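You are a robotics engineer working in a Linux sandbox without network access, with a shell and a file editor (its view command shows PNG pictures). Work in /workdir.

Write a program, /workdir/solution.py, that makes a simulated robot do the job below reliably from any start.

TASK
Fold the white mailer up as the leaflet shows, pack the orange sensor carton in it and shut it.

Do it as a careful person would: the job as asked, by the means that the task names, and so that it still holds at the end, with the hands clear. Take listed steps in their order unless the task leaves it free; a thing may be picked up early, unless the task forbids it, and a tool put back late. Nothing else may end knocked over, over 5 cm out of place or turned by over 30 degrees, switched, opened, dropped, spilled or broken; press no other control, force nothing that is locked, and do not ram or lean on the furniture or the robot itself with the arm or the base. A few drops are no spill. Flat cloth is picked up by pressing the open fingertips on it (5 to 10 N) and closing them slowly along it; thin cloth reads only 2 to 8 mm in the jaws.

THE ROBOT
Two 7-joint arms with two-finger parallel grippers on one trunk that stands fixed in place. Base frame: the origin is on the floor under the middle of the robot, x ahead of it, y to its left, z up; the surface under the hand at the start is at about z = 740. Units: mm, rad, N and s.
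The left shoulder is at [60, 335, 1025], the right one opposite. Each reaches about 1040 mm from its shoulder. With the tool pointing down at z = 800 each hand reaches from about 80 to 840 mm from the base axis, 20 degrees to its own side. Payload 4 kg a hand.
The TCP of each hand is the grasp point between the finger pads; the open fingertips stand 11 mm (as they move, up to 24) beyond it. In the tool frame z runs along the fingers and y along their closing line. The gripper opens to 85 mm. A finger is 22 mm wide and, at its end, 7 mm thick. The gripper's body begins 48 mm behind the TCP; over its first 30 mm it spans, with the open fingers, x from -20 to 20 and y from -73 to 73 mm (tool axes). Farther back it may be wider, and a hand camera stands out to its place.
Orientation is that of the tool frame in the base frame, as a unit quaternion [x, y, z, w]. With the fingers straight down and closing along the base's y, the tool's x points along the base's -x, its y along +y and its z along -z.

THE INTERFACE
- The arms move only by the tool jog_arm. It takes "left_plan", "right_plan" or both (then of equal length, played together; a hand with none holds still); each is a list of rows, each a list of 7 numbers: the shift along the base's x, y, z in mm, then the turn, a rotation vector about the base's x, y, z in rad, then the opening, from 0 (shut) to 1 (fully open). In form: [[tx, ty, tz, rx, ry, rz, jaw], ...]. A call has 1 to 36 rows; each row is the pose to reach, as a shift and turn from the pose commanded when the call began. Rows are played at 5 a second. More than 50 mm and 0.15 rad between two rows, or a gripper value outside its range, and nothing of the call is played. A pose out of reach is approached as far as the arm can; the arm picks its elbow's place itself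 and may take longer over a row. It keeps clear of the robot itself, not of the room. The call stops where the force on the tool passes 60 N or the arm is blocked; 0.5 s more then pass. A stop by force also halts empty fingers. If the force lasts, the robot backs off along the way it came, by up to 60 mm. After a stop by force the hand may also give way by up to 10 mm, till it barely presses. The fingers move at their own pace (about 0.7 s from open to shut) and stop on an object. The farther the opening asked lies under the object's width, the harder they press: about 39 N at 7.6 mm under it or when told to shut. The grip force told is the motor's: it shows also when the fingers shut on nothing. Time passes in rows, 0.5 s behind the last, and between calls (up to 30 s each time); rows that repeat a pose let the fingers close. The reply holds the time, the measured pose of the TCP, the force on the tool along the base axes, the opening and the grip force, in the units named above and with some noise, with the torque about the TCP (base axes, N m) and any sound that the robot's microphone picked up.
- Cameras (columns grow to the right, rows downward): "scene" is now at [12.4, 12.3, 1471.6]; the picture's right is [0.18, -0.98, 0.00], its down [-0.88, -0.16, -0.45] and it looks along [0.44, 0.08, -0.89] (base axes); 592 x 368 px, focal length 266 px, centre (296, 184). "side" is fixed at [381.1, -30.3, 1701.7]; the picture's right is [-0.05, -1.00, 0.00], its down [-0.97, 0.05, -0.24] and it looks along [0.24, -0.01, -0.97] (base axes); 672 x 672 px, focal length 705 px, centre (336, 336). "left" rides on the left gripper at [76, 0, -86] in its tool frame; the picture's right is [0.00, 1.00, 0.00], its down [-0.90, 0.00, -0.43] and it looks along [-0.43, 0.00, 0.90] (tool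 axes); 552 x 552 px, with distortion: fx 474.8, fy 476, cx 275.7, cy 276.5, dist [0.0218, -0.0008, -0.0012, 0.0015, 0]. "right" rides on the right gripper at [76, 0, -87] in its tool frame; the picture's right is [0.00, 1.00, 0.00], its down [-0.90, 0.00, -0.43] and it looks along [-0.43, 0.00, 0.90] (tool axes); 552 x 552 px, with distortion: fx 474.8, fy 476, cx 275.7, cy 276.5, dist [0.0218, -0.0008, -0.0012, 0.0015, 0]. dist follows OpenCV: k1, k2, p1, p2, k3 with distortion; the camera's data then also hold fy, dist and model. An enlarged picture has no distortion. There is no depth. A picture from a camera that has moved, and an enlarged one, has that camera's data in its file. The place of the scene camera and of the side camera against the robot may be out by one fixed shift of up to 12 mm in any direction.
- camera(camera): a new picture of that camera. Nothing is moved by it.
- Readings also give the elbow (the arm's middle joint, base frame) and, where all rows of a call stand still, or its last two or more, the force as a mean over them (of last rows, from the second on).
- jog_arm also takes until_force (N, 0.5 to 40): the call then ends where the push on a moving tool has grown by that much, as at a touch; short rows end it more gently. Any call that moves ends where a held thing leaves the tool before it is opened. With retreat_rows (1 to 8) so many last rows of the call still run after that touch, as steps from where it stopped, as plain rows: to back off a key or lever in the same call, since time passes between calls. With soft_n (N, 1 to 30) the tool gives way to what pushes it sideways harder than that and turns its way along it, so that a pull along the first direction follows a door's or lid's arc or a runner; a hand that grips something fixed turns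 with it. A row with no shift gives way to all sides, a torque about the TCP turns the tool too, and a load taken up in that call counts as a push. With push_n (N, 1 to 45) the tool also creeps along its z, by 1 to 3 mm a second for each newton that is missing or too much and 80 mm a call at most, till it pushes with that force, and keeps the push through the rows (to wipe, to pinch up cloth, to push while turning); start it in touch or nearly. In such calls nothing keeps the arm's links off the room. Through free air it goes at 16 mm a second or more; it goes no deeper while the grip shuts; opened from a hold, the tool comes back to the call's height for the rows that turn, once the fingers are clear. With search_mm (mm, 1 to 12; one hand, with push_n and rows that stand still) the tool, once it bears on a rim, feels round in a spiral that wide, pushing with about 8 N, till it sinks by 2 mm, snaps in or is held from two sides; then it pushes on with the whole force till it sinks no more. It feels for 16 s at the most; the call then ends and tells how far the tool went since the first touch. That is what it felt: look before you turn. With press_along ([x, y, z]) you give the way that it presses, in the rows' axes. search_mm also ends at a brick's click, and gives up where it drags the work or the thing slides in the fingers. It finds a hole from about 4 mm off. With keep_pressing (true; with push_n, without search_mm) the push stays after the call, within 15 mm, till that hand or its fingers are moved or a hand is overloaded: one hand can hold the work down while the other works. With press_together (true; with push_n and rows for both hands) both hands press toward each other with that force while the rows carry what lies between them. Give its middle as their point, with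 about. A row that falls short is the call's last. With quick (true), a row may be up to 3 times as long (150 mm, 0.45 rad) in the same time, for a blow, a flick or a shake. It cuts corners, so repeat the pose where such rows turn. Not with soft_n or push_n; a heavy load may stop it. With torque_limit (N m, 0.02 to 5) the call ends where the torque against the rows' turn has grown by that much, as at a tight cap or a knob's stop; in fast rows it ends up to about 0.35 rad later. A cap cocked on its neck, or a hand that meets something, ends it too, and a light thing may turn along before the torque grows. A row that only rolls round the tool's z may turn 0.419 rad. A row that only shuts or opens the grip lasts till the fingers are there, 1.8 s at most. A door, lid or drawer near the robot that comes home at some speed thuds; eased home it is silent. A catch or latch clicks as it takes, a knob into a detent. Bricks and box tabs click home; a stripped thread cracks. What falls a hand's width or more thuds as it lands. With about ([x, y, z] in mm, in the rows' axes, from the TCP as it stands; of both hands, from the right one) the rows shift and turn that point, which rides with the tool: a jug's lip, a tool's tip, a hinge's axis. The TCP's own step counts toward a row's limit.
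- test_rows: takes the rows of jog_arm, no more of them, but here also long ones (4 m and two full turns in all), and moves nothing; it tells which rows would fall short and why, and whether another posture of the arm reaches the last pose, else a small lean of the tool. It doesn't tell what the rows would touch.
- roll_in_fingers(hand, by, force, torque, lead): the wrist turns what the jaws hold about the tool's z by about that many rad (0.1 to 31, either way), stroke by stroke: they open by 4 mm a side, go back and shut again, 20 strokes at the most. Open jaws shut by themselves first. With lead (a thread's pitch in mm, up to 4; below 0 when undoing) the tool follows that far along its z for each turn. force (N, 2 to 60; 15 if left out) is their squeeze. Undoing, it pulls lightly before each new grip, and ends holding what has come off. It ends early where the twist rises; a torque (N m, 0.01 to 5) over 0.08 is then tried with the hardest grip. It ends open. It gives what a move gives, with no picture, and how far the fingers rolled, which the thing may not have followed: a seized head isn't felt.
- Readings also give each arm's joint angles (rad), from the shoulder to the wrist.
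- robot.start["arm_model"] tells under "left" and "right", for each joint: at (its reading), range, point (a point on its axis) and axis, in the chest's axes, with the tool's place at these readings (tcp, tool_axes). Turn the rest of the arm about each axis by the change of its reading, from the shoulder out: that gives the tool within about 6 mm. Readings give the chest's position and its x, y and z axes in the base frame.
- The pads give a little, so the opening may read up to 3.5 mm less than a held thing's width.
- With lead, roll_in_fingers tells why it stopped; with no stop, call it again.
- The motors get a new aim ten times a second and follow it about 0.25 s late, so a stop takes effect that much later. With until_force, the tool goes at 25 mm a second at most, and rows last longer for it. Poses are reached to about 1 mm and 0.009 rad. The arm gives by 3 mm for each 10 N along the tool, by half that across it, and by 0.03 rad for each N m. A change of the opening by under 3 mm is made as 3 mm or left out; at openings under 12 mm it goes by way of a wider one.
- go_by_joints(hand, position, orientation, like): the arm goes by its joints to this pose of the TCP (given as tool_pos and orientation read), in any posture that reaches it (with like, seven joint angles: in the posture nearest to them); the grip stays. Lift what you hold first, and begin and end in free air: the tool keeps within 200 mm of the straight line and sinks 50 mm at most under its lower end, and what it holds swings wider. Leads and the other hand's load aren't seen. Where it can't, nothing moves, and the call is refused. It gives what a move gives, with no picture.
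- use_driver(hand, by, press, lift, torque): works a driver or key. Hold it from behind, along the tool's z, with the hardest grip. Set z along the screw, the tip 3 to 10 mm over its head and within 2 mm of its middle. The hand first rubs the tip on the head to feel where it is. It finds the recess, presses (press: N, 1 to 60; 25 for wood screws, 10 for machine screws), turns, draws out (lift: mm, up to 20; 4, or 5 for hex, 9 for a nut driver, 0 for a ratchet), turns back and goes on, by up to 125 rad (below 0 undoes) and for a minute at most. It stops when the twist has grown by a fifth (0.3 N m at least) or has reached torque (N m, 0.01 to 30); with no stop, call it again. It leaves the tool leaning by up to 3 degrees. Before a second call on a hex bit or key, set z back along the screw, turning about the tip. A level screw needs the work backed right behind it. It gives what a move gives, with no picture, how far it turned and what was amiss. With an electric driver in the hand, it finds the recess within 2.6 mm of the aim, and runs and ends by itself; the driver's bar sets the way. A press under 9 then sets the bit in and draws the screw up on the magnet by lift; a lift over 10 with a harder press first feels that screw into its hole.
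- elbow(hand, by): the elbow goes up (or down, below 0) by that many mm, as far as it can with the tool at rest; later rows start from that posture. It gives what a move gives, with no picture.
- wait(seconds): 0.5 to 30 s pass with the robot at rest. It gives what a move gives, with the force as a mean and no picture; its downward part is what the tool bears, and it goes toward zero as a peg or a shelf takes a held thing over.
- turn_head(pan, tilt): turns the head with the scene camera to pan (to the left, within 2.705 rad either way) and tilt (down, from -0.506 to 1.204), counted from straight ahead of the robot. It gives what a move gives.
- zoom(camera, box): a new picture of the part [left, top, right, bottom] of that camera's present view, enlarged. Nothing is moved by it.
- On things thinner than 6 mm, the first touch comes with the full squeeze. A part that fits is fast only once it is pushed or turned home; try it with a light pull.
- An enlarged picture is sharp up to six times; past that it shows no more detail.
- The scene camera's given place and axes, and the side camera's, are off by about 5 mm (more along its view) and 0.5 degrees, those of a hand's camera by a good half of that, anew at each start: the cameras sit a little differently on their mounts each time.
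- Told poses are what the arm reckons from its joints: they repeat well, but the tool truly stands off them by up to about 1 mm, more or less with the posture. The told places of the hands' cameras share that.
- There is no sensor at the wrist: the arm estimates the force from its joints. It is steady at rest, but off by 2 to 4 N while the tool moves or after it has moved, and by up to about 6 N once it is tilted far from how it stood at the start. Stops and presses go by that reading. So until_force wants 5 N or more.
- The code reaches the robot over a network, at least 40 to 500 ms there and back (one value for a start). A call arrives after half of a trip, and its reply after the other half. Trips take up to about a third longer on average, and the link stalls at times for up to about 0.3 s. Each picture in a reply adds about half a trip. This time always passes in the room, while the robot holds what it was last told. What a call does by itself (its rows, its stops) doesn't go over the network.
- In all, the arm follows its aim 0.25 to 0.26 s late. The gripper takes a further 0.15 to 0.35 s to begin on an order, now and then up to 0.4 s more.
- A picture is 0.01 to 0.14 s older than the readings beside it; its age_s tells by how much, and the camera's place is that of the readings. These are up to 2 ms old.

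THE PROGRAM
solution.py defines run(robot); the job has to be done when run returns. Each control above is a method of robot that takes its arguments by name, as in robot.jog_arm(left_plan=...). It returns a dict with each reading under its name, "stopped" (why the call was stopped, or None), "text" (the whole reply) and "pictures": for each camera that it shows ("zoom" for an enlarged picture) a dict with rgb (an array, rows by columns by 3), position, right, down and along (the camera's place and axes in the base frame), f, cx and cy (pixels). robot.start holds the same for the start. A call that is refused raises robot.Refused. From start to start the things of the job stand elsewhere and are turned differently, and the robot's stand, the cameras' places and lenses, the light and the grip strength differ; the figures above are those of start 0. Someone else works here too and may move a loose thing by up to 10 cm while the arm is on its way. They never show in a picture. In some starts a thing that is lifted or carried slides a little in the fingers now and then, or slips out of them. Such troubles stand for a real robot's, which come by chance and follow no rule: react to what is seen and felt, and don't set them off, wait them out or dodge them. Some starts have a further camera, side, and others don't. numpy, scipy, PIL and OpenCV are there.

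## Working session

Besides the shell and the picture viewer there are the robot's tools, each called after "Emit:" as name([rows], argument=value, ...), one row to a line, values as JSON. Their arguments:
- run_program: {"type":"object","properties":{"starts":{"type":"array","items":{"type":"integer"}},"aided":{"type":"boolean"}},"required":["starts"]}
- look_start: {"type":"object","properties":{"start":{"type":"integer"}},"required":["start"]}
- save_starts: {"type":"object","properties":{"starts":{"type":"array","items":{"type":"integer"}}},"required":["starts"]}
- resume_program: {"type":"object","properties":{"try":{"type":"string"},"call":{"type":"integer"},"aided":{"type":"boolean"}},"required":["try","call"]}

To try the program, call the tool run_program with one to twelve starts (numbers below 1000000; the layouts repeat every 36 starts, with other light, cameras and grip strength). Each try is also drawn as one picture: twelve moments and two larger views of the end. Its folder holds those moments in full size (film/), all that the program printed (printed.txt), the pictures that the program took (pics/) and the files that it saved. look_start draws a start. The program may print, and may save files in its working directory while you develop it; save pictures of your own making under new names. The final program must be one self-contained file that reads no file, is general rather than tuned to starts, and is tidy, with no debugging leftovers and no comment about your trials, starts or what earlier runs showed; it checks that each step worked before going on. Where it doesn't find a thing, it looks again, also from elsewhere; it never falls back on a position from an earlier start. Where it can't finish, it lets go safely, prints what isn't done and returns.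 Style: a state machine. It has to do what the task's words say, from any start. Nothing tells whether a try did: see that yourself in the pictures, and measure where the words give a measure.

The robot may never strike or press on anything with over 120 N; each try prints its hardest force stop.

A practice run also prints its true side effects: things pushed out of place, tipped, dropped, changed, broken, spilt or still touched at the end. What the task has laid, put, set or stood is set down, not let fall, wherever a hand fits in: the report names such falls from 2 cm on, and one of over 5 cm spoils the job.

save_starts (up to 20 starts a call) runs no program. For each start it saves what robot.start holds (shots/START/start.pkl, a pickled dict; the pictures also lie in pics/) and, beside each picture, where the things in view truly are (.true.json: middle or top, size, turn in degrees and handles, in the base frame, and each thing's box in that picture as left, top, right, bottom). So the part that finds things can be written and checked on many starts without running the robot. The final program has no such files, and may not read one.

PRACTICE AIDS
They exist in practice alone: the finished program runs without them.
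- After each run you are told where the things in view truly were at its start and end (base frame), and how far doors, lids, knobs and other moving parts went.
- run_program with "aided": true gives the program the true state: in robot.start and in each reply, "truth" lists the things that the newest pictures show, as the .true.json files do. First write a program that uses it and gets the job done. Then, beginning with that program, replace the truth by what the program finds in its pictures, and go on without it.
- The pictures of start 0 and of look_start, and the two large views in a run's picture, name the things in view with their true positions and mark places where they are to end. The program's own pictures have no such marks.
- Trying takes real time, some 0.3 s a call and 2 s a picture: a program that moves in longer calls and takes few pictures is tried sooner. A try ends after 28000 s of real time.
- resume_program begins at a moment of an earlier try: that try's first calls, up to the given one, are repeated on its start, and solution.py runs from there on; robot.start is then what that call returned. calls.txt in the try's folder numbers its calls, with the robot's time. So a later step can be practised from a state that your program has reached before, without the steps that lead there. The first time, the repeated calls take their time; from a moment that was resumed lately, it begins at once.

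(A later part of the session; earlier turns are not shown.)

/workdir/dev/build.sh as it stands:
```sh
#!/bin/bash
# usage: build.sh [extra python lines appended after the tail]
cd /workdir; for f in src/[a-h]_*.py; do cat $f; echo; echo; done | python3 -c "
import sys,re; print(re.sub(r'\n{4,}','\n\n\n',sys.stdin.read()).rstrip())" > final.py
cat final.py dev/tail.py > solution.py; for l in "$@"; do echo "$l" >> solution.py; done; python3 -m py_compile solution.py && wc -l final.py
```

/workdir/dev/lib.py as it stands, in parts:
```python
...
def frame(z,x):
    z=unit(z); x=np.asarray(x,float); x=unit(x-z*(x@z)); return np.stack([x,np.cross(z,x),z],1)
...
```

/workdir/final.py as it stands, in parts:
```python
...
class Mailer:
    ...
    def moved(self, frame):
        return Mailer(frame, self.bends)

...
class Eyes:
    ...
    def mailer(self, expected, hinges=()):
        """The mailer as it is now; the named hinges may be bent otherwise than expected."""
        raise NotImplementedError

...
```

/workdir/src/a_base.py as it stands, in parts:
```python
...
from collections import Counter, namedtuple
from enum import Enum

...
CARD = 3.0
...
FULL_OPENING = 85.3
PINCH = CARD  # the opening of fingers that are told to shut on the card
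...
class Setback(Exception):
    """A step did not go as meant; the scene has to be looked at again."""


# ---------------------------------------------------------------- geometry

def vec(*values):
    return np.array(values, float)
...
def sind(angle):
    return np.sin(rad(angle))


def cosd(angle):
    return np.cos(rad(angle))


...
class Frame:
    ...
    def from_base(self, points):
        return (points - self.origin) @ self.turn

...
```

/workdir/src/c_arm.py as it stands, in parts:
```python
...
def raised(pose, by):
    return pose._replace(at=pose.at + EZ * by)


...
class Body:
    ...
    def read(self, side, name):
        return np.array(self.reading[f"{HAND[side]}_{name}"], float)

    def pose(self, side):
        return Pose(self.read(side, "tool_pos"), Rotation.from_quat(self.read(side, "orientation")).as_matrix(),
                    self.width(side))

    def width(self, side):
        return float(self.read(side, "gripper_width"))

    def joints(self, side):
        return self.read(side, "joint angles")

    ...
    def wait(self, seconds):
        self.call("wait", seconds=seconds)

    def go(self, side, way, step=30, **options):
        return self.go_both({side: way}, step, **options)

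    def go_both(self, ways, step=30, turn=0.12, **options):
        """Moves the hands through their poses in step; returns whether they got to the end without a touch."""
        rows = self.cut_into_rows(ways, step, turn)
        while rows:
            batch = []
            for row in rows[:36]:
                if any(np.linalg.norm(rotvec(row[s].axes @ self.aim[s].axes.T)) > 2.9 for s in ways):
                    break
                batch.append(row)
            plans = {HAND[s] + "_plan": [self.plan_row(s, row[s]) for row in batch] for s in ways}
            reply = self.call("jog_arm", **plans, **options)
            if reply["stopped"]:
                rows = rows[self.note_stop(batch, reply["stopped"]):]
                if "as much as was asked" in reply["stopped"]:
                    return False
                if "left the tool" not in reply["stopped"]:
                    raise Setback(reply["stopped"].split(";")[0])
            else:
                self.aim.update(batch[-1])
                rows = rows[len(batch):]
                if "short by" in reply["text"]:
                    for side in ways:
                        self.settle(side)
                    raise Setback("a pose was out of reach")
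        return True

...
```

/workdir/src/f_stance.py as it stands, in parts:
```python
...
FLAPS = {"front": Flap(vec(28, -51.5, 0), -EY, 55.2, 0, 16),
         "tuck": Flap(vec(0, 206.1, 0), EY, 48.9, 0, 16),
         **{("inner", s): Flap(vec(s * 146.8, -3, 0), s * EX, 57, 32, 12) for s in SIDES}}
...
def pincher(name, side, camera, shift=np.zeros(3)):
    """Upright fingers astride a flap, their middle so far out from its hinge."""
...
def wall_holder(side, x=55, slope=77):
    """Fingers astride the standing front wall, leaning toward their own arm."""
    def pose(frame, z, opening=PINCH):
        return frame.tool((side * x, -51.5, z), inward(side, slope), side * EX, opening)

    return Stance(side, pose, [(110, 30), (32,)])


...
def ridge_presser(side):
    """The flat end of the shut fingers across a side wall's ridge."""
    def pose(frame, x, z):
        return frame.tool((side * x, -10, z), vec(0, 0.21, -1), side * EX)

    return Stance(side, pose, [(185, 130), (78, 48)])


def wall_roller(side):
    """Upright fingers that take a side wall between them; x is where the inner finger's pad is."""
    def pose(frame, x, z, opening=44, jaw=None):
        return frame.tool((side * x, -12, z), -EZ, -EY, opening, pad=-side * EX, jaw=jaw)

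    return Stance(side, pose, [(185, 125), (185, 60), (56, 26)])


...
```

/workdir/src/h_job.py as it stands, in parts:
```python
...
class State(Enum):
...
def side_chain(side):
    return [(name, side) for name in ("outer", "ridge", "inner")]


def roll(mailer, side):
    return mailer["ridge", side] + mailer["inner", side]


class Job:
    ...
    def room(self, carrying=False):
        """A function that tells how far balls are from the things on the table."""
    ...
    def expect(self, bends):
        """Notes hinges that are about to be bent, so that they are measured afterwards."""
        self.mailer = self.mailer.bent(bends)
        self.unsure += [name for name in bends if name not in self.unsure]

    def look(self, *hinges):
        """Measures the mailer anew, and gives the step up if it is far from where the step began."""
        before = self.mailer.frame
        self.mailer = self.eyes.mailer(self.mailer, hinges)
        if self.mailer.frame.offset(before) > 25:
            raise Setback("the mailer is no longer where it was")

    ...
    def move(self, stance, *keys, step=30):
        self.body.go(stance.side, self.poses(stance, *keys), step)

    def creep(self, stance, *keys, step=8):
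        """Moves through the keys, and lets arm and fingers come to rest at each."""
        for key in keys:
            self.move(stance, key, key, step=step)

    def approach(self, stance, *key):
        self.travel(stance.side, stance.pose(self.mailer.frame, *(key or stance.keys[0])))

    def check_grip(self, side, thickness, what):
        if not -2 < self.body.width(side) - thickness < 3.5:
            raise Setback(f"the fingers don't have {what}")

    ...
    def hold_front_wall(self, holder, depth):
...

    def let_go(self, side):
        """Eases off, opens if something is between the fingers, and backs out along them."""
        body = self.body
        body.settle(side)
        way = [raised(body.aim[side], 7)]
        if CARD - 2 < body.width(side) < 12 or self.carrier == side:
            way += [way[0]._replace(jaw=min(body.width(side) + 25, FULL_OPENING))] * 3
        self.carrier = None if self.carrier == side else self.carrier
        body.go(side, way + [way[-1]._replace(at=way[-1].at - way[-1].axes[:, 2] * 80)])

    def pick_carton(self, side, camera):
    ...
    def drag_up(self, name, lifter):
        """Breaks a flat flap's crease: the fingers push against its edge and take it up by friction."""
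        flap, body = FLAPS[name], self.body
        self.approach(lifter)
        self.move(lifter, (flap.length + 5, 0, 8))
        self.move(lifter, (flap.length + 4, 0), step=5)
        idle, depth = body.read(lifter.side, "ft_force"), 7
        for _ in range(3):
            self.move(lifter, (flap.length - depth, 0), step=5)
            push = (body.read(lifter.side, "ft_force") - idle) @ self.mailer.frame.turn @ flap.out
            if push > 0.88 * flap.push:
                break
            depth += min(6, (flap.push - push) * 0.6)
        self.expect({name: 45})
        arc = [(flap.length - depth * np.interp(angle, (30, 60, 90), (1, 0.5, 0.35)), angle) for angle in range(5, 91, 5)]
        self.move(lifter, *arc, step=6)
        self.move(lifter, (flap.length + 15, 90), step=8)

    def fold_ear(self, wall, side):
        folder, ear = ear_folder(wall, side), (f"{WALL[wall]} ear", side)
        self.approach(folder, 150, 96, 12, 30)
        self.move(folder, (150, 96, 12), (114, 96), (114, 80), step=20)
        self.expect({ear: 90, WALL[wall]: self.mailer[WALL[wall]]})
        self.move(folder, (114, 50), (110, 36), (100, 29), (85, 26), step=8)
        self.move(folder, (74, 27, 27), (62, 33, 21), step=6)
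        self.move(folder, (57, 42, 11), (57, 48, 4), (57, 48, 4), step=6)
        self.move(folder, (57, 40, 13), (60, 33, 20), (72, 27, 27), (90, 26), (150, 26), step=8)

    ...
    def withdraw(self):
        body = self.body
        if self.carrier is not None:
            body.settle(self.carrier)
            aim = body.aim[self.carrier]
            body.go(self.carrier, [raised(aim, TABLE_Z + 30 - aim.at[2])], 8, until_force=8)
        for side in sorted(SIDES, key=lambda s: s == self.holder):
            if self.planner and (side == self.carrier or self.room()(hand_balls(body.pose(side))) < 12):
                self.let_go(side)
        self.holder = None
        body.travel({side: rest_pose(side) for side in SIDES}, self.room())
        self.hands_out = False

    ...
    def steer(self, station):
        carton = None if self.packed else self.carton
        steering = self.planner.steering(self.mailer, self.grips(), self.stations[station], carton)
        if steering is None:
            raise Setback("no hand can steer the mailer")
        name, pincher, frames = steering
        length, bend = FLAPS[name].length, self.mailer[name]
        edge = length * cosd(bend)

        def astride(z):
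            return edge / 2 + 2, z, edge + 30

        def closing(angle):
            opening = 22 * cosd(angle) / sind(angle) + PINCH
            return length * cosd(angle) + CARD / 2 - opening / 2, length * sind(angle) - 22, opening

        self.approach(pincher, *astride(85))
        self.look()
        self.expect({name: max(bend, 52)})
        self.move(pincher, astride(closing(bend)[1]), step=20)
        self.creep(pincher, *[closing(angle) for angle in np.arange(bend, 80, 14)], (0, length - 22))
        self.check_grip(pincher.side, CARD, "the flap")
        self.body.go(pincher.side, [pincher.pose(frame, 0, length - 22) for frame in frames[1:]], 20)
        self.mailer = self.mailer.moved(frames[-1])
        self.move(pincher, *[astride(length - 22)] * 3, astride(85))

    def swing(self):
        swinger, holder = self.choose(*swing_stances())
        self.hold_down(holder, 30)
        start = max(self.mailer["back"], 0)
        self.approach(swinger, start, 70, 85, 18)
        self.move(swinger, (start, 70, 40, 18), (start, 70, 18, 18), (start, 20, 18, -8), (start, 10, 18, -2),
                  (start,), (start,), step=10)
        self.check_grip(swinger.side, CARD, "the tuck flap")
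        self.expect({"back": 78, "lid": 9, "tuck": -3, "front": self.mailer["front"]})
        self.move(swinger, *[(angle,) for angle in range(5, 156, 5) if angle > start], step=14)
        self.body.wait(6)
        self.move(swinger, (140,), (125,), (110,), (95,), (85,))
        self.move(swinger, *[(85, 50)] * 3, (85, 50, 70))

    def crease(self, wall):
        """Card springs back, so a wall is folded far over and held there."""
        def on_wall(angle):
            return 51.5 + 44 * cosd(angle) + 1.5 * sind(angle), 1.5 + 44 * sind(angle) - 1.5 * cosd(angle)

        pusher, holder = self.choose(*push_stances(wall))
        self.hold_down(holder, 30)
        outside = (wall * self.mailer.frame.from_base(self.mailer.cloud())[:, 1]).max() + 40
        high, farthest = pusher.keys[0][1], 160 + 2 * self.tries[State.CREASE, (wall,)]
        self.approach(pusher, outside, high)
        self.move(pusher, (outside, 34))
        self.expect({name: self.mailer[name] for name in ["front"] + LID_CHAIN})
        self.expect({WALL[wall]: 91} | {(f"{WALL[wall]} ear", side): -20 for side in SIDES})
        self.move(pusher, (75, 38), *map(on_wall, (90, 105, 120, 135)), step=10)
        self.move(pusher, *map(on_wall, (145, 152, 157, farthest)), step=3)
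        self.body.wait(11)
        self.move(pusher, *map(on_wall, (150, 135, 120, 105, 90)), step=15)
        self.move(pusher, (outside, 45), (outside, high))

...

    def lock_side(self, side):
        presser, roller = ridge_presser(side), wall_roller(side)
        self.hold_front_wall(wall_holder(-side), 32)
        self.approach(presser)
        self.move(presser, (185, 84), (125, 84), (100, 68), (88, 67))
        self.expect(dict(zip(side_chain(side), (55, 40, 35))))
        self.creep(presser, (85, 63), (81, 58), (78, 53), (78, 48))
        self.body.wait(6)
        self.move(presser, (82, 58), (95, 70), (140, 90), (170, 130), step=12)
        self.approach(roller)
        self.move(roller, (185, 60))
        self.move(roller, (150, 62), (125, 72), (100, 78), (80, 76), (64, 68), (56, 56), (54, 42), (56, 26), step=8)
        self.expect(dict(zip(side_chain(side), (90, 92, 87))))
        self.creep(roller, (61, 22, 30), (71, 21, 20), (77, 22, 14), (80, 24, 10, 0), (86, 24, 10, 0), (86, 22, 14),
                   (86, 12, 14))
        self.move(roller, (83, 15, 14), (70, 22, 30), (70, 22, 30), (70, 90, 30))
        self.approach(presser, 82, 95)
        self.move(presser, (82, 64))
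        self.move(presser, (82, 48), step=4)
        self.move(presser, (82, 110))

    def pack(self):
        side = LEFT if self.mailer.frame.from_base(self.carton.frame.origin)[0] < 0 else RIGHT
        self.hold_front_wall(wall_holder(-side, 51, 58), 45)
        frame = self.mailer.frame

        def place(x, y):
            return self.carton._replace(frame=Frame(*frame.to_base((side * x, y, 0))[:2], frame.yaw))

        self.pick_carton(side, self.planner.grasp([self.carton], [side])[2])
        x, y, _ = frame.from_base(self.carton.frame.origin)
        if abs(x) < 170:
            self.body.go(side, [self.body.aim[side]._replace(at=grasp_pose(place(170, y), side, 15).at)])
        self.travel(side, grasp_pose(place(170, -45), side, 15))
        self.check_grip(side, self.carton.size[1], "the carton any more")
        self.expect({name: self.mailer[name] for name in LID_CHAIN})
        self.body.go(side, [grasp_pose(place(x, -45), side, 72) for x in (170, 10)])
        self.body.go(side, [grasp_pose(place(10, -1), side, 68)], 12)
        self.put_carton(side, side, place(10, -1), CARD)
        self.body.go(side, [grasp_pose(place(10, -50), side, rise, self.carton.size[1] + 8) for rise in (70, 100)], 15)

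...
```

```bash
cd /workdir; python3 - <<'P'
import re
def sub(f,a,b):
    s=open(f).read(); assert s.count(a)==1,(f,a,s.count(a)); open(f,'w').write(s.replace(a,b))
sub('src/a_base.py','from enum import Enum','from contextlib import suppress\nfrom enum import Enum')
sub('src/a_base.py','''looked at again."""
''','''looked at again."""


class OutOfReach(Setback):
    """An arm fell short of a pose."""
''')
sub('src/c_arm.py','raise Setback("a pose was out of reach")','raise OutOfReach("a pose was out of reach")')
sub('src/c_arm.py','''    def joints(self, side):''','''    def holds(self, side):
        return self.width(side) > self.aim[side].jaw + 1.5

    def joints(self, side):''')
J='src/h_job.py'
sub(J,'''        way = [raised(body.aim[side], 7)]
        if CARD - 2 < body.width(side) < 12 or self.carrier == side:
            way += [way[0]._replace(jaw=min(body.width(side) + 25, FULL_OPENING))] * 3
        self.carrier = None if self.carrier == side else self.carrier
''','''        way = [raised(body.aim[side], 7)]
        if self.gripping(side):
            way += [way[0]._replace(jaw=min(body.width(side) + 25, FULL_OPENING))] * 3
        way += [raised(way[-1], 10)]
        self.carrier = None if self.carrier == side else self.carrier
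''')
sub(J,'''    def let_go(self, side):''','''    def gripping(self, side):
        return self.carrier == side or (self.body.holds(side) and self.body.width(side) < 30)

    def let_go(self, side):''')
sub(J,'(side == self.carrier or self.room()','(self.gripping(side) or self.room()')
sub(J,'(1, 0.5, 0.35)','(1, 0.8, 0.6)')
sub(J,'''        self.move(folder, (114, 50), (110, 36), (100, 29), (85, 26), step=8)
        self.move(folder, (74, 27, 27), (62, 33, 21), step=6)
''','''        self.move(folder, (114, 50), (111, 35), (102, 27, 35), (94, 25, 35), (85, 27, 33), step=8)
        self.move(folder, (78, 29, 29), (70, 31, 24), (62, 33, 21), step=6)
''')
s=open(J).read(); a=s.index('        length, bend = FLAPS[name].length'); b=s.index('    def swing(self)')
s=s[:a]+'''        length, bend, foot = FLAPS[name].length, self.mailer[name], 19

        def astride(angle, spare=0, rise=0):
            """The fingers at the flap's foot and at its edge, when it stands at this angle."""
            return ((length + foot) / 2 * cosd(angle), foot * sind(angle) + 1.5 + rise,
                    (length - foot) * abs(cosd(angle)) + PINCH + spare)

        closing = [astride(angle) for angle in np.arange(bend, 85, 13)]
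        self.approach(pincher, *astride(bend, 26, 70))
        self.look()
        self.expect({name: max(bend, 47)})
        self.move(pincher, astride(bend, 26), step=20)
        self.creep(pincher, *closing, (0, 21), (0, 21))
        self.check_grip(pincher.side, CARD, "the flap")
        self.body.go(pincher.side, [pincher.pose(frame, 0, 21) for frame in frames[1:]], 20)
        self.mailer = self.mailer.moved(frames[-1])
        self.creep(pincher, *closing[::-1], astride(bend, 26))
        self.move(pincher, astride(bend, 26, 70))

'''+s[b:]
open(J,'w').write(s)
sub(J,'''        self.move(swinger, *[(angle,) for angle in range(5, 156, 5) if angle > start], step=14)
        self.body.wait(6)
        self.move(swinger, (140,), (125,), (110,), (95,), (85,))
''','''        with suppress(OutOfReach):  # creasing makes up for a swing that ends early
            self.move(swinger, *[(angle,) for angle in range(5, 156, 5) if angle > start], step=14)
        self.body.wait(6)
        _, y, z = self.mailer.frame.from_base(self.body.pose(swinger.side).at)
        self.move(swinger, *[(angle,) for angle in range(145, 84, -15) if angle < deg(np.arctan2(z - 42, y - 51.5))])
''')
sub(J,"high, farthest = pusher.keys[0][1], 160 + 2 * self.tries[State.CREASE, (wall,)]","high, farthest = pusher.keys[0][1], 159 - wall + 2 * self.tries[State.CREASE, (wall,)]")
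s=open(J).read(); a=s.index('    def lock_side(self'); b=s.index('    def pack(self)')
s=s[:a]+'''    def lock_side(self, side):
        presser, roller = ridge_presser(side), wall_roller(side)
        self.hold_front_wall(wall_holder(-side), 32)
        if roll(self.mailer, side) < 60:
            self.approach(presser)
            self.move(presser, (185, 84), (125, 84), (100, 68), (88, 67))
            self.expect(dict(zip(side_chain(side), (52, 55, 27))))
            self.creep(presser, (85, 63), (81, 58), (78, 53), (78, 48))
            self.body.wait(6)
            self.move(presser, (82, 58), (95, 70), (140, 90), (170, 130), step=12)
        high = np.interp(roll(self.mailer, side), (82, 110), (76, 63))
        self.approach(roller)
        self.move(roller, (160, 62))
        self.expect(dict(zip(side_chain(side), (90, 92, 87))))
        self.move(roller, (125, high - 2), (100, high + 2), (80, high), (65, high / 2 + 30), (58, 56), (58, 45), step=8)
        self.creep(roller, (58, 44, 53), (57, 43, 45), (56, 42, 38), (56, 26, 38), (61, 22, 30), (71, 21, 20),
                   (77, 22, 14), (80, 24, 10, 0), (86, 24, 10, 0), (86, 22, 14), (86, 12, 14))
        self.move(roller, (83, 15, 14), (70, 22, 30), (70, 22, 30), (70, 90, 30))
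        self.approach(presser, 82, 95)
        self.move(presser, (82, 64))
        self.move(presser, (82, 48), step=4)
        self.move(presser, (82, 110))

'''+s[b:]
open(J,'w').write(s)
sub('src/f_stance.py','def pose(frame, x, z, opening=44, jaw=None):','def pose(frame, x, z, opening=62, jaw=None):')
sub('src/f_stance.py','[(185, 125), (185, 60), (56, 26)]','[(160, 125), (160, 62), (56, 26, 38)]')
P
dev/build.sh && OMP_NUM_THREADS=1 timeout 500 python3 dev/dry2.py coarse 0 33 | tail -8
```

```text
1761 final.py
--- 0 {}
371 FOLD_EARS(-1,) l-J7:0.0
end 771 cpu 10
--- 33 {}
149 LIFT('tuck',) balls:-17.6 HANDS:1.9
400 FOLD_EARS(-1,) l-J7:0.0
end 799 cpu 12
```

Emit:
run_program(starts=[0,25,33,4,20,19], aided=true)

```text
start 0: the program ran to its end; ended at 850 s after 392 calls; force stops 0; side effects: none; picture: runs/052_start0/film.png
truly, at the start (base frame, mm): white mailer middle [540.0, -113.0, 741.0], turned -163.0 degrees; orange sensor carton middle [610.0, 83.0, 754.0], turned -105.0 degrees; white mailer inside top [541.0, -116.0, 743.0], turned -163.0 degrees; white mailer left front ear middle [621.0, -8.0, 741.0], turned to -0.0 degrees (shut 90.0, open 0.0); white mailer front wall middle [518.0, -37.0, 741.0], turned to 0.0 degrees (shut 90.0, open 0.0); white mailer right lid wing middle [492.0, -291.0, 741.0], turned to 0.0 degrees (shut 90.0, open 0.0); white mailer right back ear middle [460.0, -218.0, 741.0], turned to 0.0 degrees (shut 90.0, open 0.0); white mailer lid middle [585.0, -263.0, 741.0], turned to -0.0 degrees (shut 90.0, open 0.0); white mailer back wall middle [563.0, -188.0, 741.0], turned to -0.0 degrees (shut 90.0, open 0.0); white mailer right outer wall middle [429.0, -146.0, 741.0], turned to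 -0.0 degrees (shut 90.0, open 0.0); white mailer right front ear middle [415.0, -69.0, 741.0], turned to -0.0 degrees (shut 90.0, open 0.0); white mailer right wall top middle [399.0, -155.0, 741.0], turned to -0.0 degrees (shut 90.0, open 0.0); white mailer tuck flap middle [606.0, -333.0, 741.0], turned to -0.0 degrees (shut 90.0, open 0.0); white mailer right inner wall middle [371.0, -163.0, 741.0], turned to -0.0 degrees (shut 90.0, open 0.0); white mailer left outer wall middle [651.0, -79.0, 741.0], turned to -0.0 degrees (shut 90.0, open 0.0); white mailer left wall top middle [681.0, -71.0, 741.0], turned to -0.0 degrees (shut 90.0, open 0.0)
truly, at the end (base frame, mm): white mailer middle [436.0, -54.0, 741.0], turned -95.0 degrees; orange sensor carton middle [436.0, -45.0, 757.0], turned 84.0 degrees; white mailer inside top [440.0, -55.0, 743.0], turned -95.0 degrees; blue patch lead middle [512.0, -463.0, 742.0]; white mailer right lid wing middle [480.0, -156.0, 847.0], turned to 0.2 degrees (shut 90.0, open 0.0); green patch lead middle [513.0, -549.0, 742.0]; blue plug middle [614.0, -440.0, 746.0], turned -90.0 degrees; white mailer right wall top middle [428.0, -139.0, 796.0], turned to 92.0 degrees (shut 90.0, open 0.0); white mailer tuck flap middle [496.0, -60.0, 919.0], turned to -12.1 degrees (shut 90.0, open 0.0); white mailer right outer wall middle [428.0, -143.0, 769.0], turned to 89.5 degrees (shut 90.0, open 0.0); green plug middle [614.0, -526.0, 746.0], turned -90.0 degrees; blue plug middle [638.0, -483.0, 746.0], turned -90.0 degrees; white mailer right back ear middle [457.0, -142.0, 768.0], turned to 89.4 degrees (shut 90.0, open 0.0); white mailer right inner wall middle [429.0, -135.0, 770.0], turned to 87.3 degrees (shut 90.0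, open 0.0); white mailer right front ear middle [399.0, -136.0, 768.0], turned to 89.4 degrees (shut 90.0, open 0.0); yellow patch lead middle [513.0, -635.0, 742.0]
truly, parts that move: white mailer left front ear turns from 90 (shut) to 0 (open) degrees: -0 at the start, -56.8 to 172 on the way, 89.4 at the end; white mailer front wall turns from 90 (shut) to 0 (open) degrees: 0 at the start, 0 to 156.1 on the way, 90 at the end; white mailer right lid wing turns from 90 (shut) to 0 (open) degrees: 0 at the start, 0 to 0.3 on the way, 0.2 at the end; white mailer right back ear turns from 90 (shut) to 0 (open) degrees: 0 at the start, -40.7 to 172 on the way, 89.4 at the end; white mailer lid turns from 90 (shut) to 0 (open) degrees: -0 at the start, -10.1 to 25.2 on the way, -0.8 at the end; white mailer back wall turns from 90 (shut) to 0 (open) degrees: -0 at the start, -0.1 to 151.5 on the way, 89.4 at the end; white mailer right outer wall turns from 90 (shut) to 0 (open) degrees: -0 at the start, -1.8 to 91 on the way, 89.5 at the end; white mailer right front ear turns from 90 (shut) to 0 (open) degrees: -0 at the start, -56.8 to 172 on the way, 89.4 at the end
Setback while trying to bend the wings and the tuck flap: the fingers don't have the lid
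Setback while trying to bend the wings and the tuck flap: the fingers don't have the lid
Setback while trying to bend the wings and the tuck flap: the fingers don't have the lid
Setback while trying to bend the wings and the tuck flap: the fingers don't have the lid
Setback while trying to bend the wings and the tuck flap: the fingers don't have the lid
Not done: bend the wings and the tuck flap; shut the lid
t=849 BEND_FLAPS {'CREASE(-1,)': 2, 'BEND_FLAPS()': 6} @436,-54,-95.0 fr=90 ba=89 tu=-12 Lfe=89 Lbe=89 Lo=90 Lr=93 Li=87 Rfe=89 Rbe=89 Ro=90 Rr=92 Ri=87

start 25: the program ran to its end; ended at 1075 s after 428 calls; force stops 0; side effects: none; picture: runs/052_start25/film.png
truly, at the start (base frame, mm): white mailer middle [635.0, -168.0, 741.0], turned -59.0 degrees; orange sensor carton middle [518.0, 163.0, 754.0], turned 124.0 degrees; white mailer inside top [638.0, -166.0, 743.0], turned -59.0 degrees; white mailer left inner wall middle [545.0, -15.0, 741.0], turned to -0.0 degrees (shut 90.0, open 0.0); white mailer left wall top middle [560.0, -41.0, 741.0], turned to -0.0 degrees (shut 90.0, open 0.0); white mailer front wall middle [567.0, -207.0, 741.0], turned to 0.0 degrees (shut 90.0, open 0.0); white mailer left outer wall middle [576.0, -68.0, 741.0], turned to -0.0 degrees (shut 90.0, open 0.0); white mailer left back ear middle [647.0, -36.0, 741.0], turned to 0.0 degrees (shut 90.0, open 0.0); white mailer right front ear middle [622.0, -299.0, 741.0], turned to -0.0 degrees (shut 90.0, open 0.0); white mailer left front ear middle [513.0, -114.0, 741.0], turned to -0.0 degrees (shut 90.0, open 0.0); white mailer left lid wing middle [721.0, -4.0, 741.0], turned to 0.0 degrees (shut 90.0, open 0.0); white mailer right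 outer wall middle [694.0, -267.0, 741.0], turned to -0.0 degrees (shut 90.0, open 0.0); white mailer right wall top middle [709.0, -294.0, 741.0], turned to -0.0 degrees (shut 90.0, open 0.0); white mailer right inner wall middle [725.0, -320.0, 741.0], turned to -0.0 degrees (shut 90.0, open 0.0); white mailer back wall middle [703.0, -127.0, 741.0], turned to -0.0 degrees (shut 90.0, open 0.0); white mailer lid middle [770.0, -88.0, 741.0], turned to -0.0 degrees (shut 90.0, open 0.0)
truly, at the end (base frame, mm): white mailer middle [415.0, -1.0, 741.0], turned -90.0 degrees; orange sensor carton middle [414.0, 8.0, 757.0], turned -90.0 degrees; white mailer inside top [419.0, -1.0, 743.0], turned -90.0 degrees; white mailer right lid wing middle [468.0, -98.0, 847.0], turned to 0.3 degrees (shut 90.0, open 0.0); white mailer left lid wing middle [469.0, 96.0, 847.0], turned to 0.1 degrees (shut 90.0, open 0.0); white mailer right wall top middle [415.0, -86.0, 796.0], turned to 93.0 degrees (shut 90.0, open 0.0); white mailer left wall top middle [416.0, 85.0, 796.0], turned to 92.3 degrees (shut 90.0, open 0.0); white mailer right outer wall middle [415.0, -89.0, 769.0], turned to 89.5 degrees (shut 90.0, open 0.0); white mailer left outer wall middle [416.0, 88.0, 769.0], turned to 89.5 degrees (shut 90.0, open 0.0); white mailer right back ear middle [444.0, -86.0, 768.0], turned to 89.4 degrees (shut 90.0, open 0.0); white mailer right front ear middle [386.0, -86.0, 768.0], turned to 89.4 degrees (shut 90.0, open 0.0); white mailer right inner wall middle [415.0, -82.0, 769.0], turned to 86.2 degrees (shut 90.0, open 0.0); white mailer left back ear middle [445.0, 84.0, 768.0], turned to 89.4 degrees (shut 90.0, open 0.0); white mailer left front ear middle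 [387.0, 85.0, 768.0], turned to 89.4 degrees (shut 90.0, open 0.0); white mailer left inner wall middle [416.0, 81.0, 770.0], turned to 87.0 degrees (shut 90.0, open 0.0); white mailer tuck flap middle [475.0, -1.0, 920.0], turned to -11.0 degrees (shut 90.0, open 0.0)
truly, parts that move: white mailer left inner wall turns from 90 (shut) to 0 (open) degrees: -0 at the start, -0 to 109.2 on the way, 87 at the end; white mailer left wall top turns from 90 (shut) to 0 (open) degrees: -0 at the start, -2.3 to 94.6 on the way, 92.3 at the end; white mailer front wall turns from 90 (shut) to 0 (open) degrees: 0 at the start, 0 to 154.5 on the way, 90 at the end; white mailer left outer wall turns from 90 (shut) to 0 (open) degrees: -0 at the start, -1.2 to 90.6 on the way, 89.5 at the end; white mailer left back ear turns from 90 (shut) to 0 (open) degrees: 0 at the start, -31.6 to 172 on the way, 89.4 at the end; white mailer right front ear turns from 90 (shut) to 0 (open) degrees: -0 at the start, -51.4 to 172 on the way, 89.4 at the end; white mailer left front ear turns from 90 (shut) to 0 (open) degrees: -0 at the start, -51.4 to 172 on the way, 89.4 at the end; white mailer left lid wing turns from 90 (shut) to 0 (open) degrees: 0 at the start, -0.9 to 0.5 on the way, 0.1 at the end
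Setback while trying to slide the mailer into reach: the fingers don't have the flap
Setback while trying to slide the mailer into reach: the fingers don't have the flap
Setback while trying to slide the mailer into reach: the fingers don't have the flap
Setback while trying to bend the wings and the tuck flap: the fingers don't have the lid
Setback while trying to bend the wings and the tuck flap: the fingers don't have the lid
Setback while trying to bend the wings and the tuck flap: the fingers don't have the lid
Setback while trying to bend the wings and the tuck flap: the fingers don't have the lid
Setback while trying to bend the wings and the tuck flap: the fingers don't have the lid
Not done: bend the wings and the tuck flap; shut the lid
t=1074 STEER 1 {'STEER(0,)': 4, 'BEND_FLAPS()': 6} @415,-1,-90.0 fr=90 ba=89 tu=-11 Lfe=89 Lbe=89 Lo=90 Lr=92 Li=87 Rfe=89 Rbe=89 Ro=90 Rr=93 Ri=86

start 33: the program ran to its end; ended at 947 s after 442 calls; force stops 0; side effects: none; picture: runs/052_start33/film.png
truly, at the start (base frame, mm): white mailer middle [359.0, -180.0, 742.0], turned -129.0 degrees; orange sensor carton middle [536.0, 152.0, 754.0], turned 41.0 degrees; white mailer inside top [362.0, -183.0, 743.0], turned -129.0 degrees; mailer leaflet middle [737.0, -35.0, 873.0], turned -98.0 degrees; white mailer left inner wall middle [470.0, -43.0, 742.0], turned to 0.0 degrees (shut 90.0, open 0.0); white mailer left wall top middle [451.0, -66.0, 742.0], turned to 0.0 degrees (shut 90.0, open 0.0); blue plug middle [488.0, -433.0, 746.0], turned -90.0 degrees; green plug middle [464.0, -476.0, 746.0], turned -90.0 degrees; blue plug middle [463.0, -391.0, 746.0], turned -89.0 degrees; green plug middle [488.0, -519.0, 746.0], turned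 -90.0 degrees; white mailer left outer wall middle [432.0, -90.0, 742.0], turned to -0.0 degrees (shut 90.0, open 0.0); white mailer left front ear middle [366.0, -48.0, 742.0], turned to 0.0 degrees (shut 90.0, open 0.0); white mailer tuck flap middle [537.0, -326.0, 742.0], turned to 0.0 degrees (shut 90.0, open 0.0); yellow plug middle [464.0, -562.0, 746.0], turned -90.0 degrees; white mailer right lid wing middle [419.0, -355.0, 742.0], turned to -0.1 degrees (shut 90.0, open 0.0); white mailer left back ear middle [487.0, -146.0, 742.0], turned to -0.0 degrees (shut 90.0, open 0.0)
truly, at the end (base frame, mm): white mailer middle [440.0, -33.0, 741.0], turned -94.0 degrees; orange sensor carton middle [439.0, -24.0, 757.0], turned -94.0 degrees; white mailer inside top [444.0, -34.0, 743.0], turned -94.0 degrees; blue plug middle [476.0, -418.0, 746.0], turned -98.0 degrees; blue patch lead middle [369.0, -417.0, 742.0]; blue plug middle [488.0, -433.0, 746.0], turned -90.0 degrees; green plug middle [464.0, -476.0, 746.0], turned -90.0 degrees; green patch lead middle [363.0, -499.0, 742.0]; green plug middle [488.0, -519.0, 746.0], turned -90.0 degrees; white mailer right lid wing middle [486.0, -134.0, 847.0], turned to 0.3 degrees (shut 90.0, open 0.0); yellow plug middle [464.0, -562.0, 746.0], turned -90.0 degrees; yellow patch lead middle [363.0, -585.0, 742.0]; yellow plug middle [488.0, -605.0, 746.0], turned -90.0 degrees; white mailer right wall top middle [434.0, -118.0, 796.0], turned to 92.3 degrees (shut 90.0, open 0.0); white mailer right outer wall middle [434.0, -122.0, 769.0], turned to 89.5 degrees (shut 90.0, open 0.0); white mailer tuck flap middle [496.0, -38.0, 920.0], turned to -1.6 degrees (shut 90.0, open 0.0)
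truly, parts that move: white mailer left inner wall turns from 90 (shut) to 0 (open) degrees: 0 at the start, 0 to 109.2 on the way, 85.8 at the end; white mailer left wall top turns from 90 (shut) to 0 (open) degrees: 0 at the start, -2.3 to 95.4 on the way, 93.4 at the end; white mailer left outer wall turns from 90 (shut) to 0 (open) degrees: -0 at the start, -0.5 to 90.6 on the way, 89.5 at the end; white mailer left front ear turns from 90 (shut) to 0 (open) degrees: 0 at the start, -46.8 to 172 on the way, 89.4 at the end; white mailer tuck flap turns from 90 (shut) to 0 (open) degrees: 0 at the start, -30.1 to 89.1 on the way, -1.6 at the end; white mailer right lid wing turns from 90 (shut) to 0 (open) degrees: -0.1 at the start, -0.1 to 0.5 on the way, 0.3 at the end; white mailer left back ear turns from 90 (shut) to 0 (open) degrees: -0 at the start, -49.3 to 172 on the way, 89.4 at the end; white mailer right back ear turns from 90 (shut) to 0 (open) degrees: -0 at the start, -49.3 to 172 on the way, 89.4 at the end
Setback while trying to slide the mailer into reach: the fingers don't have the flap
Setback while trying to pack the carton: the carton is no longer where it was
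Setback while trying to bend the wings and the tuck flap: the fingers don't have the lid
Setback while trying to bend the wings and the tuck flap: the fingers don't have the lid
Setback while trying to bend the wings and the tuck flap: the fingers don't have the lid
Setback while trying to bend the wings and the tuck flap: the fingers don't have the lid
Setback while trying to bend the wings and the tuck flap: the fingers don't have the lid
Not done: bend the wings and the tuck flap; shut the lid
t=947 BEND_FLAPS {'STEER(0,)': 3, 'CREASE(1,)': 2, 'STEER(1,)': 2, 'PACK()': 2, 'BEND_FLAPS()': 6} @440,-33,-94.0 fr=90 ba=89 tu=-2 Lfe=89 Lbe=89 Lo=90 Lr=93 Li=86 Rfe=89 Rbe=89 Ro=90 Rr=92 Ri=87

start 4: the program ran to its end; ended at 766 s after 367 calls; force stops 0; side effects: none; picture: runs/052_start4/film.png
truly, at the start (base frame, mm): white mailer middle [471.0, -152.0, 741.0], turned -173.0 degrees; orange sensor carton middle [677.0, 131.0, 754.0], turned -20.0 degrees; white mailer inside top [472.0, -156.0, 743.0], turned -173.0 degrees; white mailer tuck flap middle [498.0, -381.0, 741.0], turned to -0.0 degrees (shut 90.0, open 0.0); white mailer lid middle [489.0, -308.0, 741.0], turned to -0.0 degrees (shut 90.0, open 0.0); white mailer left lid wing middle [586.0, -297.0, 741.0], turned to 0.0 degrees (shut 90.0, open 0.0); white mailer left front ear middle [569.0, -63.0, 741.0], turned to -0.0 degrees (shut 90.0, open 0.0); blue plug middle [564.0, -490.0, 746.0], turned -90.0 degrees; white mailer right lid wing middle [393.0, -319.0, 741.0], turned to 0.0 degrees (shut 90.0, open 0.0); white mailer back wall middle [480.0, -231.0, 741.0], turned to -0.0 degrees (shut 90.0, open 0.0); white mailer front wall middle [462.0, -74.0, 741.0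], turned to 0.0 degrees (shut 90.0, open 0.0); blue patch lead middle [462.0, -513.0, 742.0]; white mailer left back ear middle [587.0, -217.0, 741.0], turned to 0.0 degrees (shut 90.0, open 0.0); blue plug middle [588.0, -533.0, 746.0], turned -90.0 degrees; white mailer right back ear middle [374.0, -242.0, 741.0], turned to 0.0 degrees (shut 90.0, open 0.0); green plug middle [564.0, -576.0, 746.0], turned -90.0 degrees
truly, at the end (base frame, mm): white mailer middle [421.0, -35.0, 741.0], turned -92.0 degrees; orange sensor carton middle [419.0, -28.0, 757.0], turned 88.0 degrees; white mailer inside top [425.0, -35.0, 743.0], turned -92.0 degrees; blue patch lead middle [462.0, -513.0, 742.0]; white mailer right lid wing middle [471.0, -133.0, 847.0], turned to 0.2 degrees (shut 90.0, open 0.0); blue plug middle [564.0, -490.0, 746.0], turned -90.0 degrees; green patch lead middle [463.0, -599.0, 742.0]; blue plug middle [588.0, -533.0, 746.0], turned -90.0 degrees; white mailer right wall top middle [419.0, -120.0, 796.0], turned to 93.7 degrees (shut 90.0, open 0.0); green plug middle [564.0, -576.0, 746.0], turned -90.0 degrees; white mailer right outer wall middle [418.0, -123.0, 769.0], turned to 89.5 degrees (shut 90.0, open 0.0); white mailer tuck flap middle [481.0, -37.0, 920.0], turned to -10.2 degrees (shut 90.0, open 0.0); white mailer right back ear middle [448.0, -121.0, 768.0], turned to 89.4 degrees (shut 90.0, open 0.0); white mailer right inner wall middle [419.0, -116.0, 769.0], turned to 85.5 degrees (shut 90.0, open 0.0); white mailer right front ear middle [390.0, -119.0, 767.0], turned to 89.4 degrees (shut 90.0, open 0.0); white mailer left lid wing middle [478.0, 60.0, 847.0], turned to 0.2 degrees (shut 90.0, open 0.0)
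truly, parts that move: white mailer tuck flap turns from 90 (shut) to 0 (open) degrees: -0 at the start, -51.1 to 89.6 on the way, -10.2 at the end; white mailer lid turns from 90 (shut) to 0 (open) degrees: -0 at the start, -9.2 to 24.4 on the way, -0.8 at the end; white mailer left lid wing turns from 90 (shut) to 0 (open) degrees: 0 at the start, 0 to 0.6 on the way, 0.2 at the end; white mailer left front ear turns from 90 (shut) to 0 (open) degrees: -0 at the start, -49.3 to 172 on the way, 89.4 at the end; white mailer right lid wing turns from 90 (shut) to 0 (open) degrees: 0 at the start, 0 to 0.4 on the way, 0.2 at the end; white mailer back wall turns from 90 (shut) to 0 (open) degrees: -0 at the start, -0.1 to 149.3 on the way, 89.4 at the end; white mailer front wall turns from 90 (shut) to 0 (open) degrees: 0 at the start, 0 to 154 on the way, 90.5 at the end; white mailer left back ear turns from 90 (shut) to 0 (open) degrees: 0 at the start, -32 to 172 on the way, 89.4 at the end
Setback while trying to slide the mailer into reach: the fingers don't have the flap
Setback while trying to bend the wings and the tuck flap: the fingers don't have the lid
Setback while trying to bend the wings and the tuck flap: the fingers don't have the lid
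Setback while trying to bend the wings and the tuck flap: the fingers don't have the lid
Setback while trying to bend the wings and the tuck flap: the fingers don't have the lid
Setback while trying to bend the wings and the tuck flap: the fingers don't have the lid
Not done: bend the wings and the tuck flap; shut the lid
t=765 BEND_FLAPS {'STEER(0,)': 2, 'BEND_FLAPS()': 6} @421,-35,-92.0 fr=90 ba=89 tu=-10 Lfe=89 Lbe=89 Lo=90 Lr=93 Li=86 Rfe=89 Rbe=89 Ro=90 Rr=94 Ri=86

start 20: the program ran to its end; ended at 935 s after 413 calls; force stops 0; side effects: none; picture: runs/052_start20/film.png
truly, at the start (base frame, mm): white mailer middle [480.0, -85.0, 741.0], turned 169.0 degrees; orange sensor carton middle [577.0, 75.0, 754.0], turned -162.0 degrees; white mailer inside top [480.0, -89.0, 743.0], turned 169.0 degrees; white mailer back wall middle [465.0, -162.0, 741.0], turned to -0.0 degrees (shut 90.0, open 0.0); white mailer lid middle [451.0, -238.0, 741.0], turned to -0.0 degrees (shut 90.0, open 0.0); white mailer right back ear middle [360.0, -141.0, 741.0], turned to 0.0 degrees (shut 90.0, open 0.0); white mailer right lid wing middle [356.0, -221.0, 741.0], turned to 0.0 degrees (shut 90.0, open 0.0); white mailer front wall middle [495.0, -7.0, 741.0], turned to 0.0 degrees (shut 90.0, open 0.0); white mailer right outer wall middle [366.0, -63.0, 741.0], turned to -0.0 degrees (shut 90.0, open 0.0); white mailer right front ear middle [390.0, 12.0, 741.0], turned to -0.0 degrees (shut 90.0, open 0.0); white mailer tuck flap middle [437.0, -311.0, 741.0], turned to -0.0 degrees (shut 90.0, open 0.0); white mailer left lid wing middle [546.0, -257.0, 741.0], turned to 0.0 degrees (shut 90.0, open 0.0); white mailer left back ear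 middle [571.0, -181.0, 741.0], turned to 0.0 degrees (shut 90.0, open 0.0); white mailer right wall top middle [336.0, -57.0, 741.0], turned to -0.0 degrees (shut 90.0, open 0.0); white mailer left front ear middle [600.0, -29.0, 741.0], turned to -0.0 degrees (shut 90.0, open 0.0); white mailer right inner wall middle [307.0, -51.0, 741.0], turned to -0.0 degrees (shut 90.0, open 0.0)
truly, at the end (base frame, mm): white mailer middle [398.0, -47.0, 741.0], turned -91.0 degrees; orange sensor carton middle [396.0, -42.0, 757.0], turned 89.0 degrees; white mailer inside top [402.0, -47.0, 743.0], turned -91.0 degrees; white mailer right lid wing middle [449.0, -145.0, 847.0], turned to 0.3 degrees (shut 90.0, open 0.0); blue patch lead middle [462.0, -513.0, 742.0]; blue plug middle [564.0, -490.0, 746.0], turned -90.0 degrees; green patch lead middle [463.0, -599.0, 742.0]; white mailer right wall top middle [396.0, -133.0, 796.0], turned to 93.4 degrees (shut 90.0, open 0.0); blue plug middle [588.0, -533.0, 746.0], turned -90.0 degrees; green plug middle [564.0, -576.0, 746.0], turned -90.0 degrees; white mailer tuck flap middle [457.0, -49.0, 920.0], turned to -11.3 degrees (shut 90.0, open 0.0); white mailer right outer wall middle [396.0, -136.0, 769.0], turned to 89.5 degrees (shut 90.0, open 0.0); white mailer right back ear middle [425.0, -133.0, 768.0], turned to 89.4 degrees (shut 90.0, open 0.0); white mailer right inner wall middle [396.0, -129.0, 769.0], turned to 85.9 degrees (shut 90.0, open 0.0); white mailer right front ear middle [367.0, -132.0, 768.0], turned to 89.4 degrees (shut 90.0, open 0.0); white mailer left lid wing middle [453.0, 48.0, 847.0], turned to -0.4 degrees (shut 90.0, open 0.0)
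truly, parts that move: white mailer back wall turns from 90 (shut) to 0 (open) degrees: -0 at the start, -0 to 150.9 on the way, 89.4 at the end; white mailer lid turns from 90 (shut) to 0 (open) degrees: -0 at the start, -9.6 to 24.1 on the way, -0.6 at the end; white mailer right back ear turns from 90 (shut) to 0 (open) degrees: 0 at the start, -38.4 to 172 on the way, 89.4 at the end; white mailer right lid wing turns from 90 (shut) to 0 (open) degrees: 0 at the start, 0 to 0.5 on the way, 0.3 at the end; white mailer front wall turns from 90 (shut) to 0 (open) degrees: 0 at the start, 0 to 156.1 on the way, 90.2 at the end; white mailer right outer wall turns from 90 (shut) to 0 (open) degrees: -0 at the start, -1.9 to 91.1 on the way, 89.5 at the end; white mailer right front ear turns from 90 (shut) to 0 (open) degrees: -0 at the start, -56.7 to 172 on the way, 89.4 at the end; white mailer tuck flap turns from 90 (shut) to 0 (open) degrees: -0 at the start, -51.9 to 89.3 on the way, -11.3 at the end
Setback while trying to slide the mailer into reach: the fingers don't have the flap
Setback while trying to bend the wings and the tuck flap: the fingers don't have the lid
Setback while trying to bend the wings and the tuck flap: the fingers don't have the lid
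Setback while trying to bend the wings and the tuck flap: the fingers don't have the lid
Setback while trying to bend the wings and the tuck flap: the fingers don't have the lid
Setback while trying to bend the wings and the tuck flap: the fingers don't have the lid
Not done: bend the wings and the tuck flap; shut the lid
t=934 BEND_FLAPS {'STEER(0,)': 2, 'CREASE(-1,)': 2, 'BEND_FLAPS()': 6} @398,-47,-91.0 fr=90 ba=89 tu=-11 Lfe=89 Lbe=89 Lo=90 Lr=93 Li=86 Rfe=89 Rbe=89 Ro=90 Rr=93 Ri=86

start 19: the program ran to its end; ended at 854 s after 393 calls; force stops 0; side effects: none; picture: runs/052_start19/film.png
truly, at the start (base frame, mm): white mailer middle [436.0, -41.0, 741.0], turned -53.0 degrees; orange sensor carton middle [426.0, 220.0, 754.0], turned 154.0 degrees; white mailer inside top [439.0, -39.0, 743.0], turned -53.0 degrees; white mailer left lid wing middle [504.0, 130.0, 741.0], turned to 0.0 degrees (shut 90.0, open 0.0); white mailer left back ear middle [434.0, 91.0, 741.0], turned to 0.0 degrees (shut 90.0, open 0.0); mailer leaflet middle [743.0, 279.0, 873.0], turned -38.0 degrees; white mailer tuck flap middle [621.0, 96.0, 741.0], turned to -0.0 degrees (shut 90.0, open 0.0); white mailer lid middle [562.0, 52.0, 741.0], turned to -0.0 degrees (shut 90.0, open 0.0); white mailer right front ear middle [438.0, -174.0, 741.0], turned to -0.0 degrees (shut 90.0, open 0.0); white mailer back wall middle [500.0, 6.0, 741.0], turned to -0.0 degrees (shut 90.0, open 0.0); white mailer right outer wall middle [505.0, -134.0, 741.0], turned to -0.0 degrees (shut 90.0, open 0.0); white mailer left wall top middle [348.0, 77.0, 741.0], turned to -0.0 degrees (shut 90.0, open 0.0); white mailer left inner wall middle [331.0, 101.0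, 741.0], turned to -0.0 degrees (shut 90.0, open 0.0); white mailer front wall middle [373.0, -88.0, 741.0], turned to -0.0 degrees (shut 90.0, open 0.0); white mailer left outer wall middle [367.0, 52.0, 741.0], turned to -0.0 degrees (shut 90.0, open 0.0); white mailer right wall top middle [524.0, -159.0, 741.0], turned to -0.0 degrees (shut 90.0, open 0.0)
truly, at the end (base frame, mm): white mailer middle [403.0, 39.0, 741.0], turned -92.0 degrees; orange sensor carton middle [401.0, 51.0, 757.0], turned -92.0 degrees; white mailer inside top [407.0, 39.0, 743.0], turned -92.0 degrees; white mailer left lid wing middle [457.0, 134.0, 847.0], turned to 6.7 degrees (shut 90.0, open 0.0); white mailer left wall top middle [405.0, 124.0, 796.0], turned to 93.1 degrees (shut 90.0, open 0.0); white mailer left outer wall middle [405.0, 127.0, 769.0], turned to 89.5 degrees (shut 90.0, open 0.0); white mailer tuck flap middle [463.0, 37.0, 919.0], turned to -11.0 degrees (shut 90.0, open 0.0); white mailer left back ear middle [435.0, 123.0, 768.0], turned to 89.4 degrees (shut 90.0, open 0.0); white mailer left inner wall middle [405.0, 120.0, 769.0], turned to 86.1 degrees (shut 90.0, open 0.0); white mailer left front ear middle [376.0, 125.0, 768.0], turned to 89.4 degrees (shut 90.0, open 0.0); white mailer right lid wing middle [453.0, -60.0, 847.0], turned to 0.2 degrees (shut 90.0, open 0.0); mailer leaflet middle [759.0, 312.0, 873.0], turned -42.0 degrees; white mailer lid middle [456.0, 37.0, 846.0], turned to -1.2 degrees (shut 90.0, open 0.0); white mailer right wall top middle [400.0, -46.0, 796.0], turned to 93.1 degrees (shut 90.0, open 0.0); white mailer right outer wall middle [400.0, -50.0, 769.0], turned to 89.5 degrees (shut 90.0, open 0.0); white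 mailer right back ear middle [430.0, -47.0, 768.0], turned to 89.4 degrees (shut 90.0, open 0.0)
truly, parts that move: white mailer left lid wing turns from 90 (shut) to 0 (open) degrees: 0 at the start, 0 to 8.2 on the way, 6.7 at the end; white mailer left back ear turns from 90 (shut) to 0 (open) degrees: 0 at the start, -40.2 to 172 on the way, 89.4 at the end; white mailer tuck flap turns from 90 (shut) to 0 (open) degrees: -0 at the start, -51.4 to 89.8 on the way, -11 at the end; white mailer lid turns from 90 (shut) to 0 (open) degrees: -0 at the start, -8.5 to 23.6 on the way, -1.2 at the end; white mailer right front ear turns from 90 (shut) to 0 (open) degrees: -0 at the start, -45.4 to 172 on the way, 89.4 at the end; white mailer back wall turns from 90 (shut) to 0 (open) degrees: -0 at the start, -0.1 to 151.4 on the way, 89.4 at the end; white mailer right outer wall turns from 90 (shut) to 0 (open) degrees: -0 at the start, -1.9 to 90.9 on the way, 89.5 at the end; white mailer left wall top turns from 90 (shut) to 0 (open) degrees: -0 at the start, -2.5 to 95.4 on the way, 93.1 at the end
Setback while trying to bend the wings and the tuck flap: the fingers don't have the lid
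Setback while trying to bend the wings and the tuck flap: the fingers don't have the lid
Setback while trying to bend the wings and the tuck flap: the fingers don't have the lid
Setback while trying to bend the wings and the tuck flap: the fingers don't have the lid
Setback while trying to bend the wings and the tuck flap: the fingers don't have the lid
Not done: bend the wings and the tuck flap; shut the lid
t=854 BEND_FLAPS {'STEER(1,)': 2, 'BEND_FLAPS()': 6} @403,39,-92.0 fr=90 ba=89 tu=-11 Lfe=89 Lbe=89 Lo=90 Lr=93 Li=86 Lw=7 Rfe=89 Rbe=89 Ro=90 Rr=93 Ri=86
```

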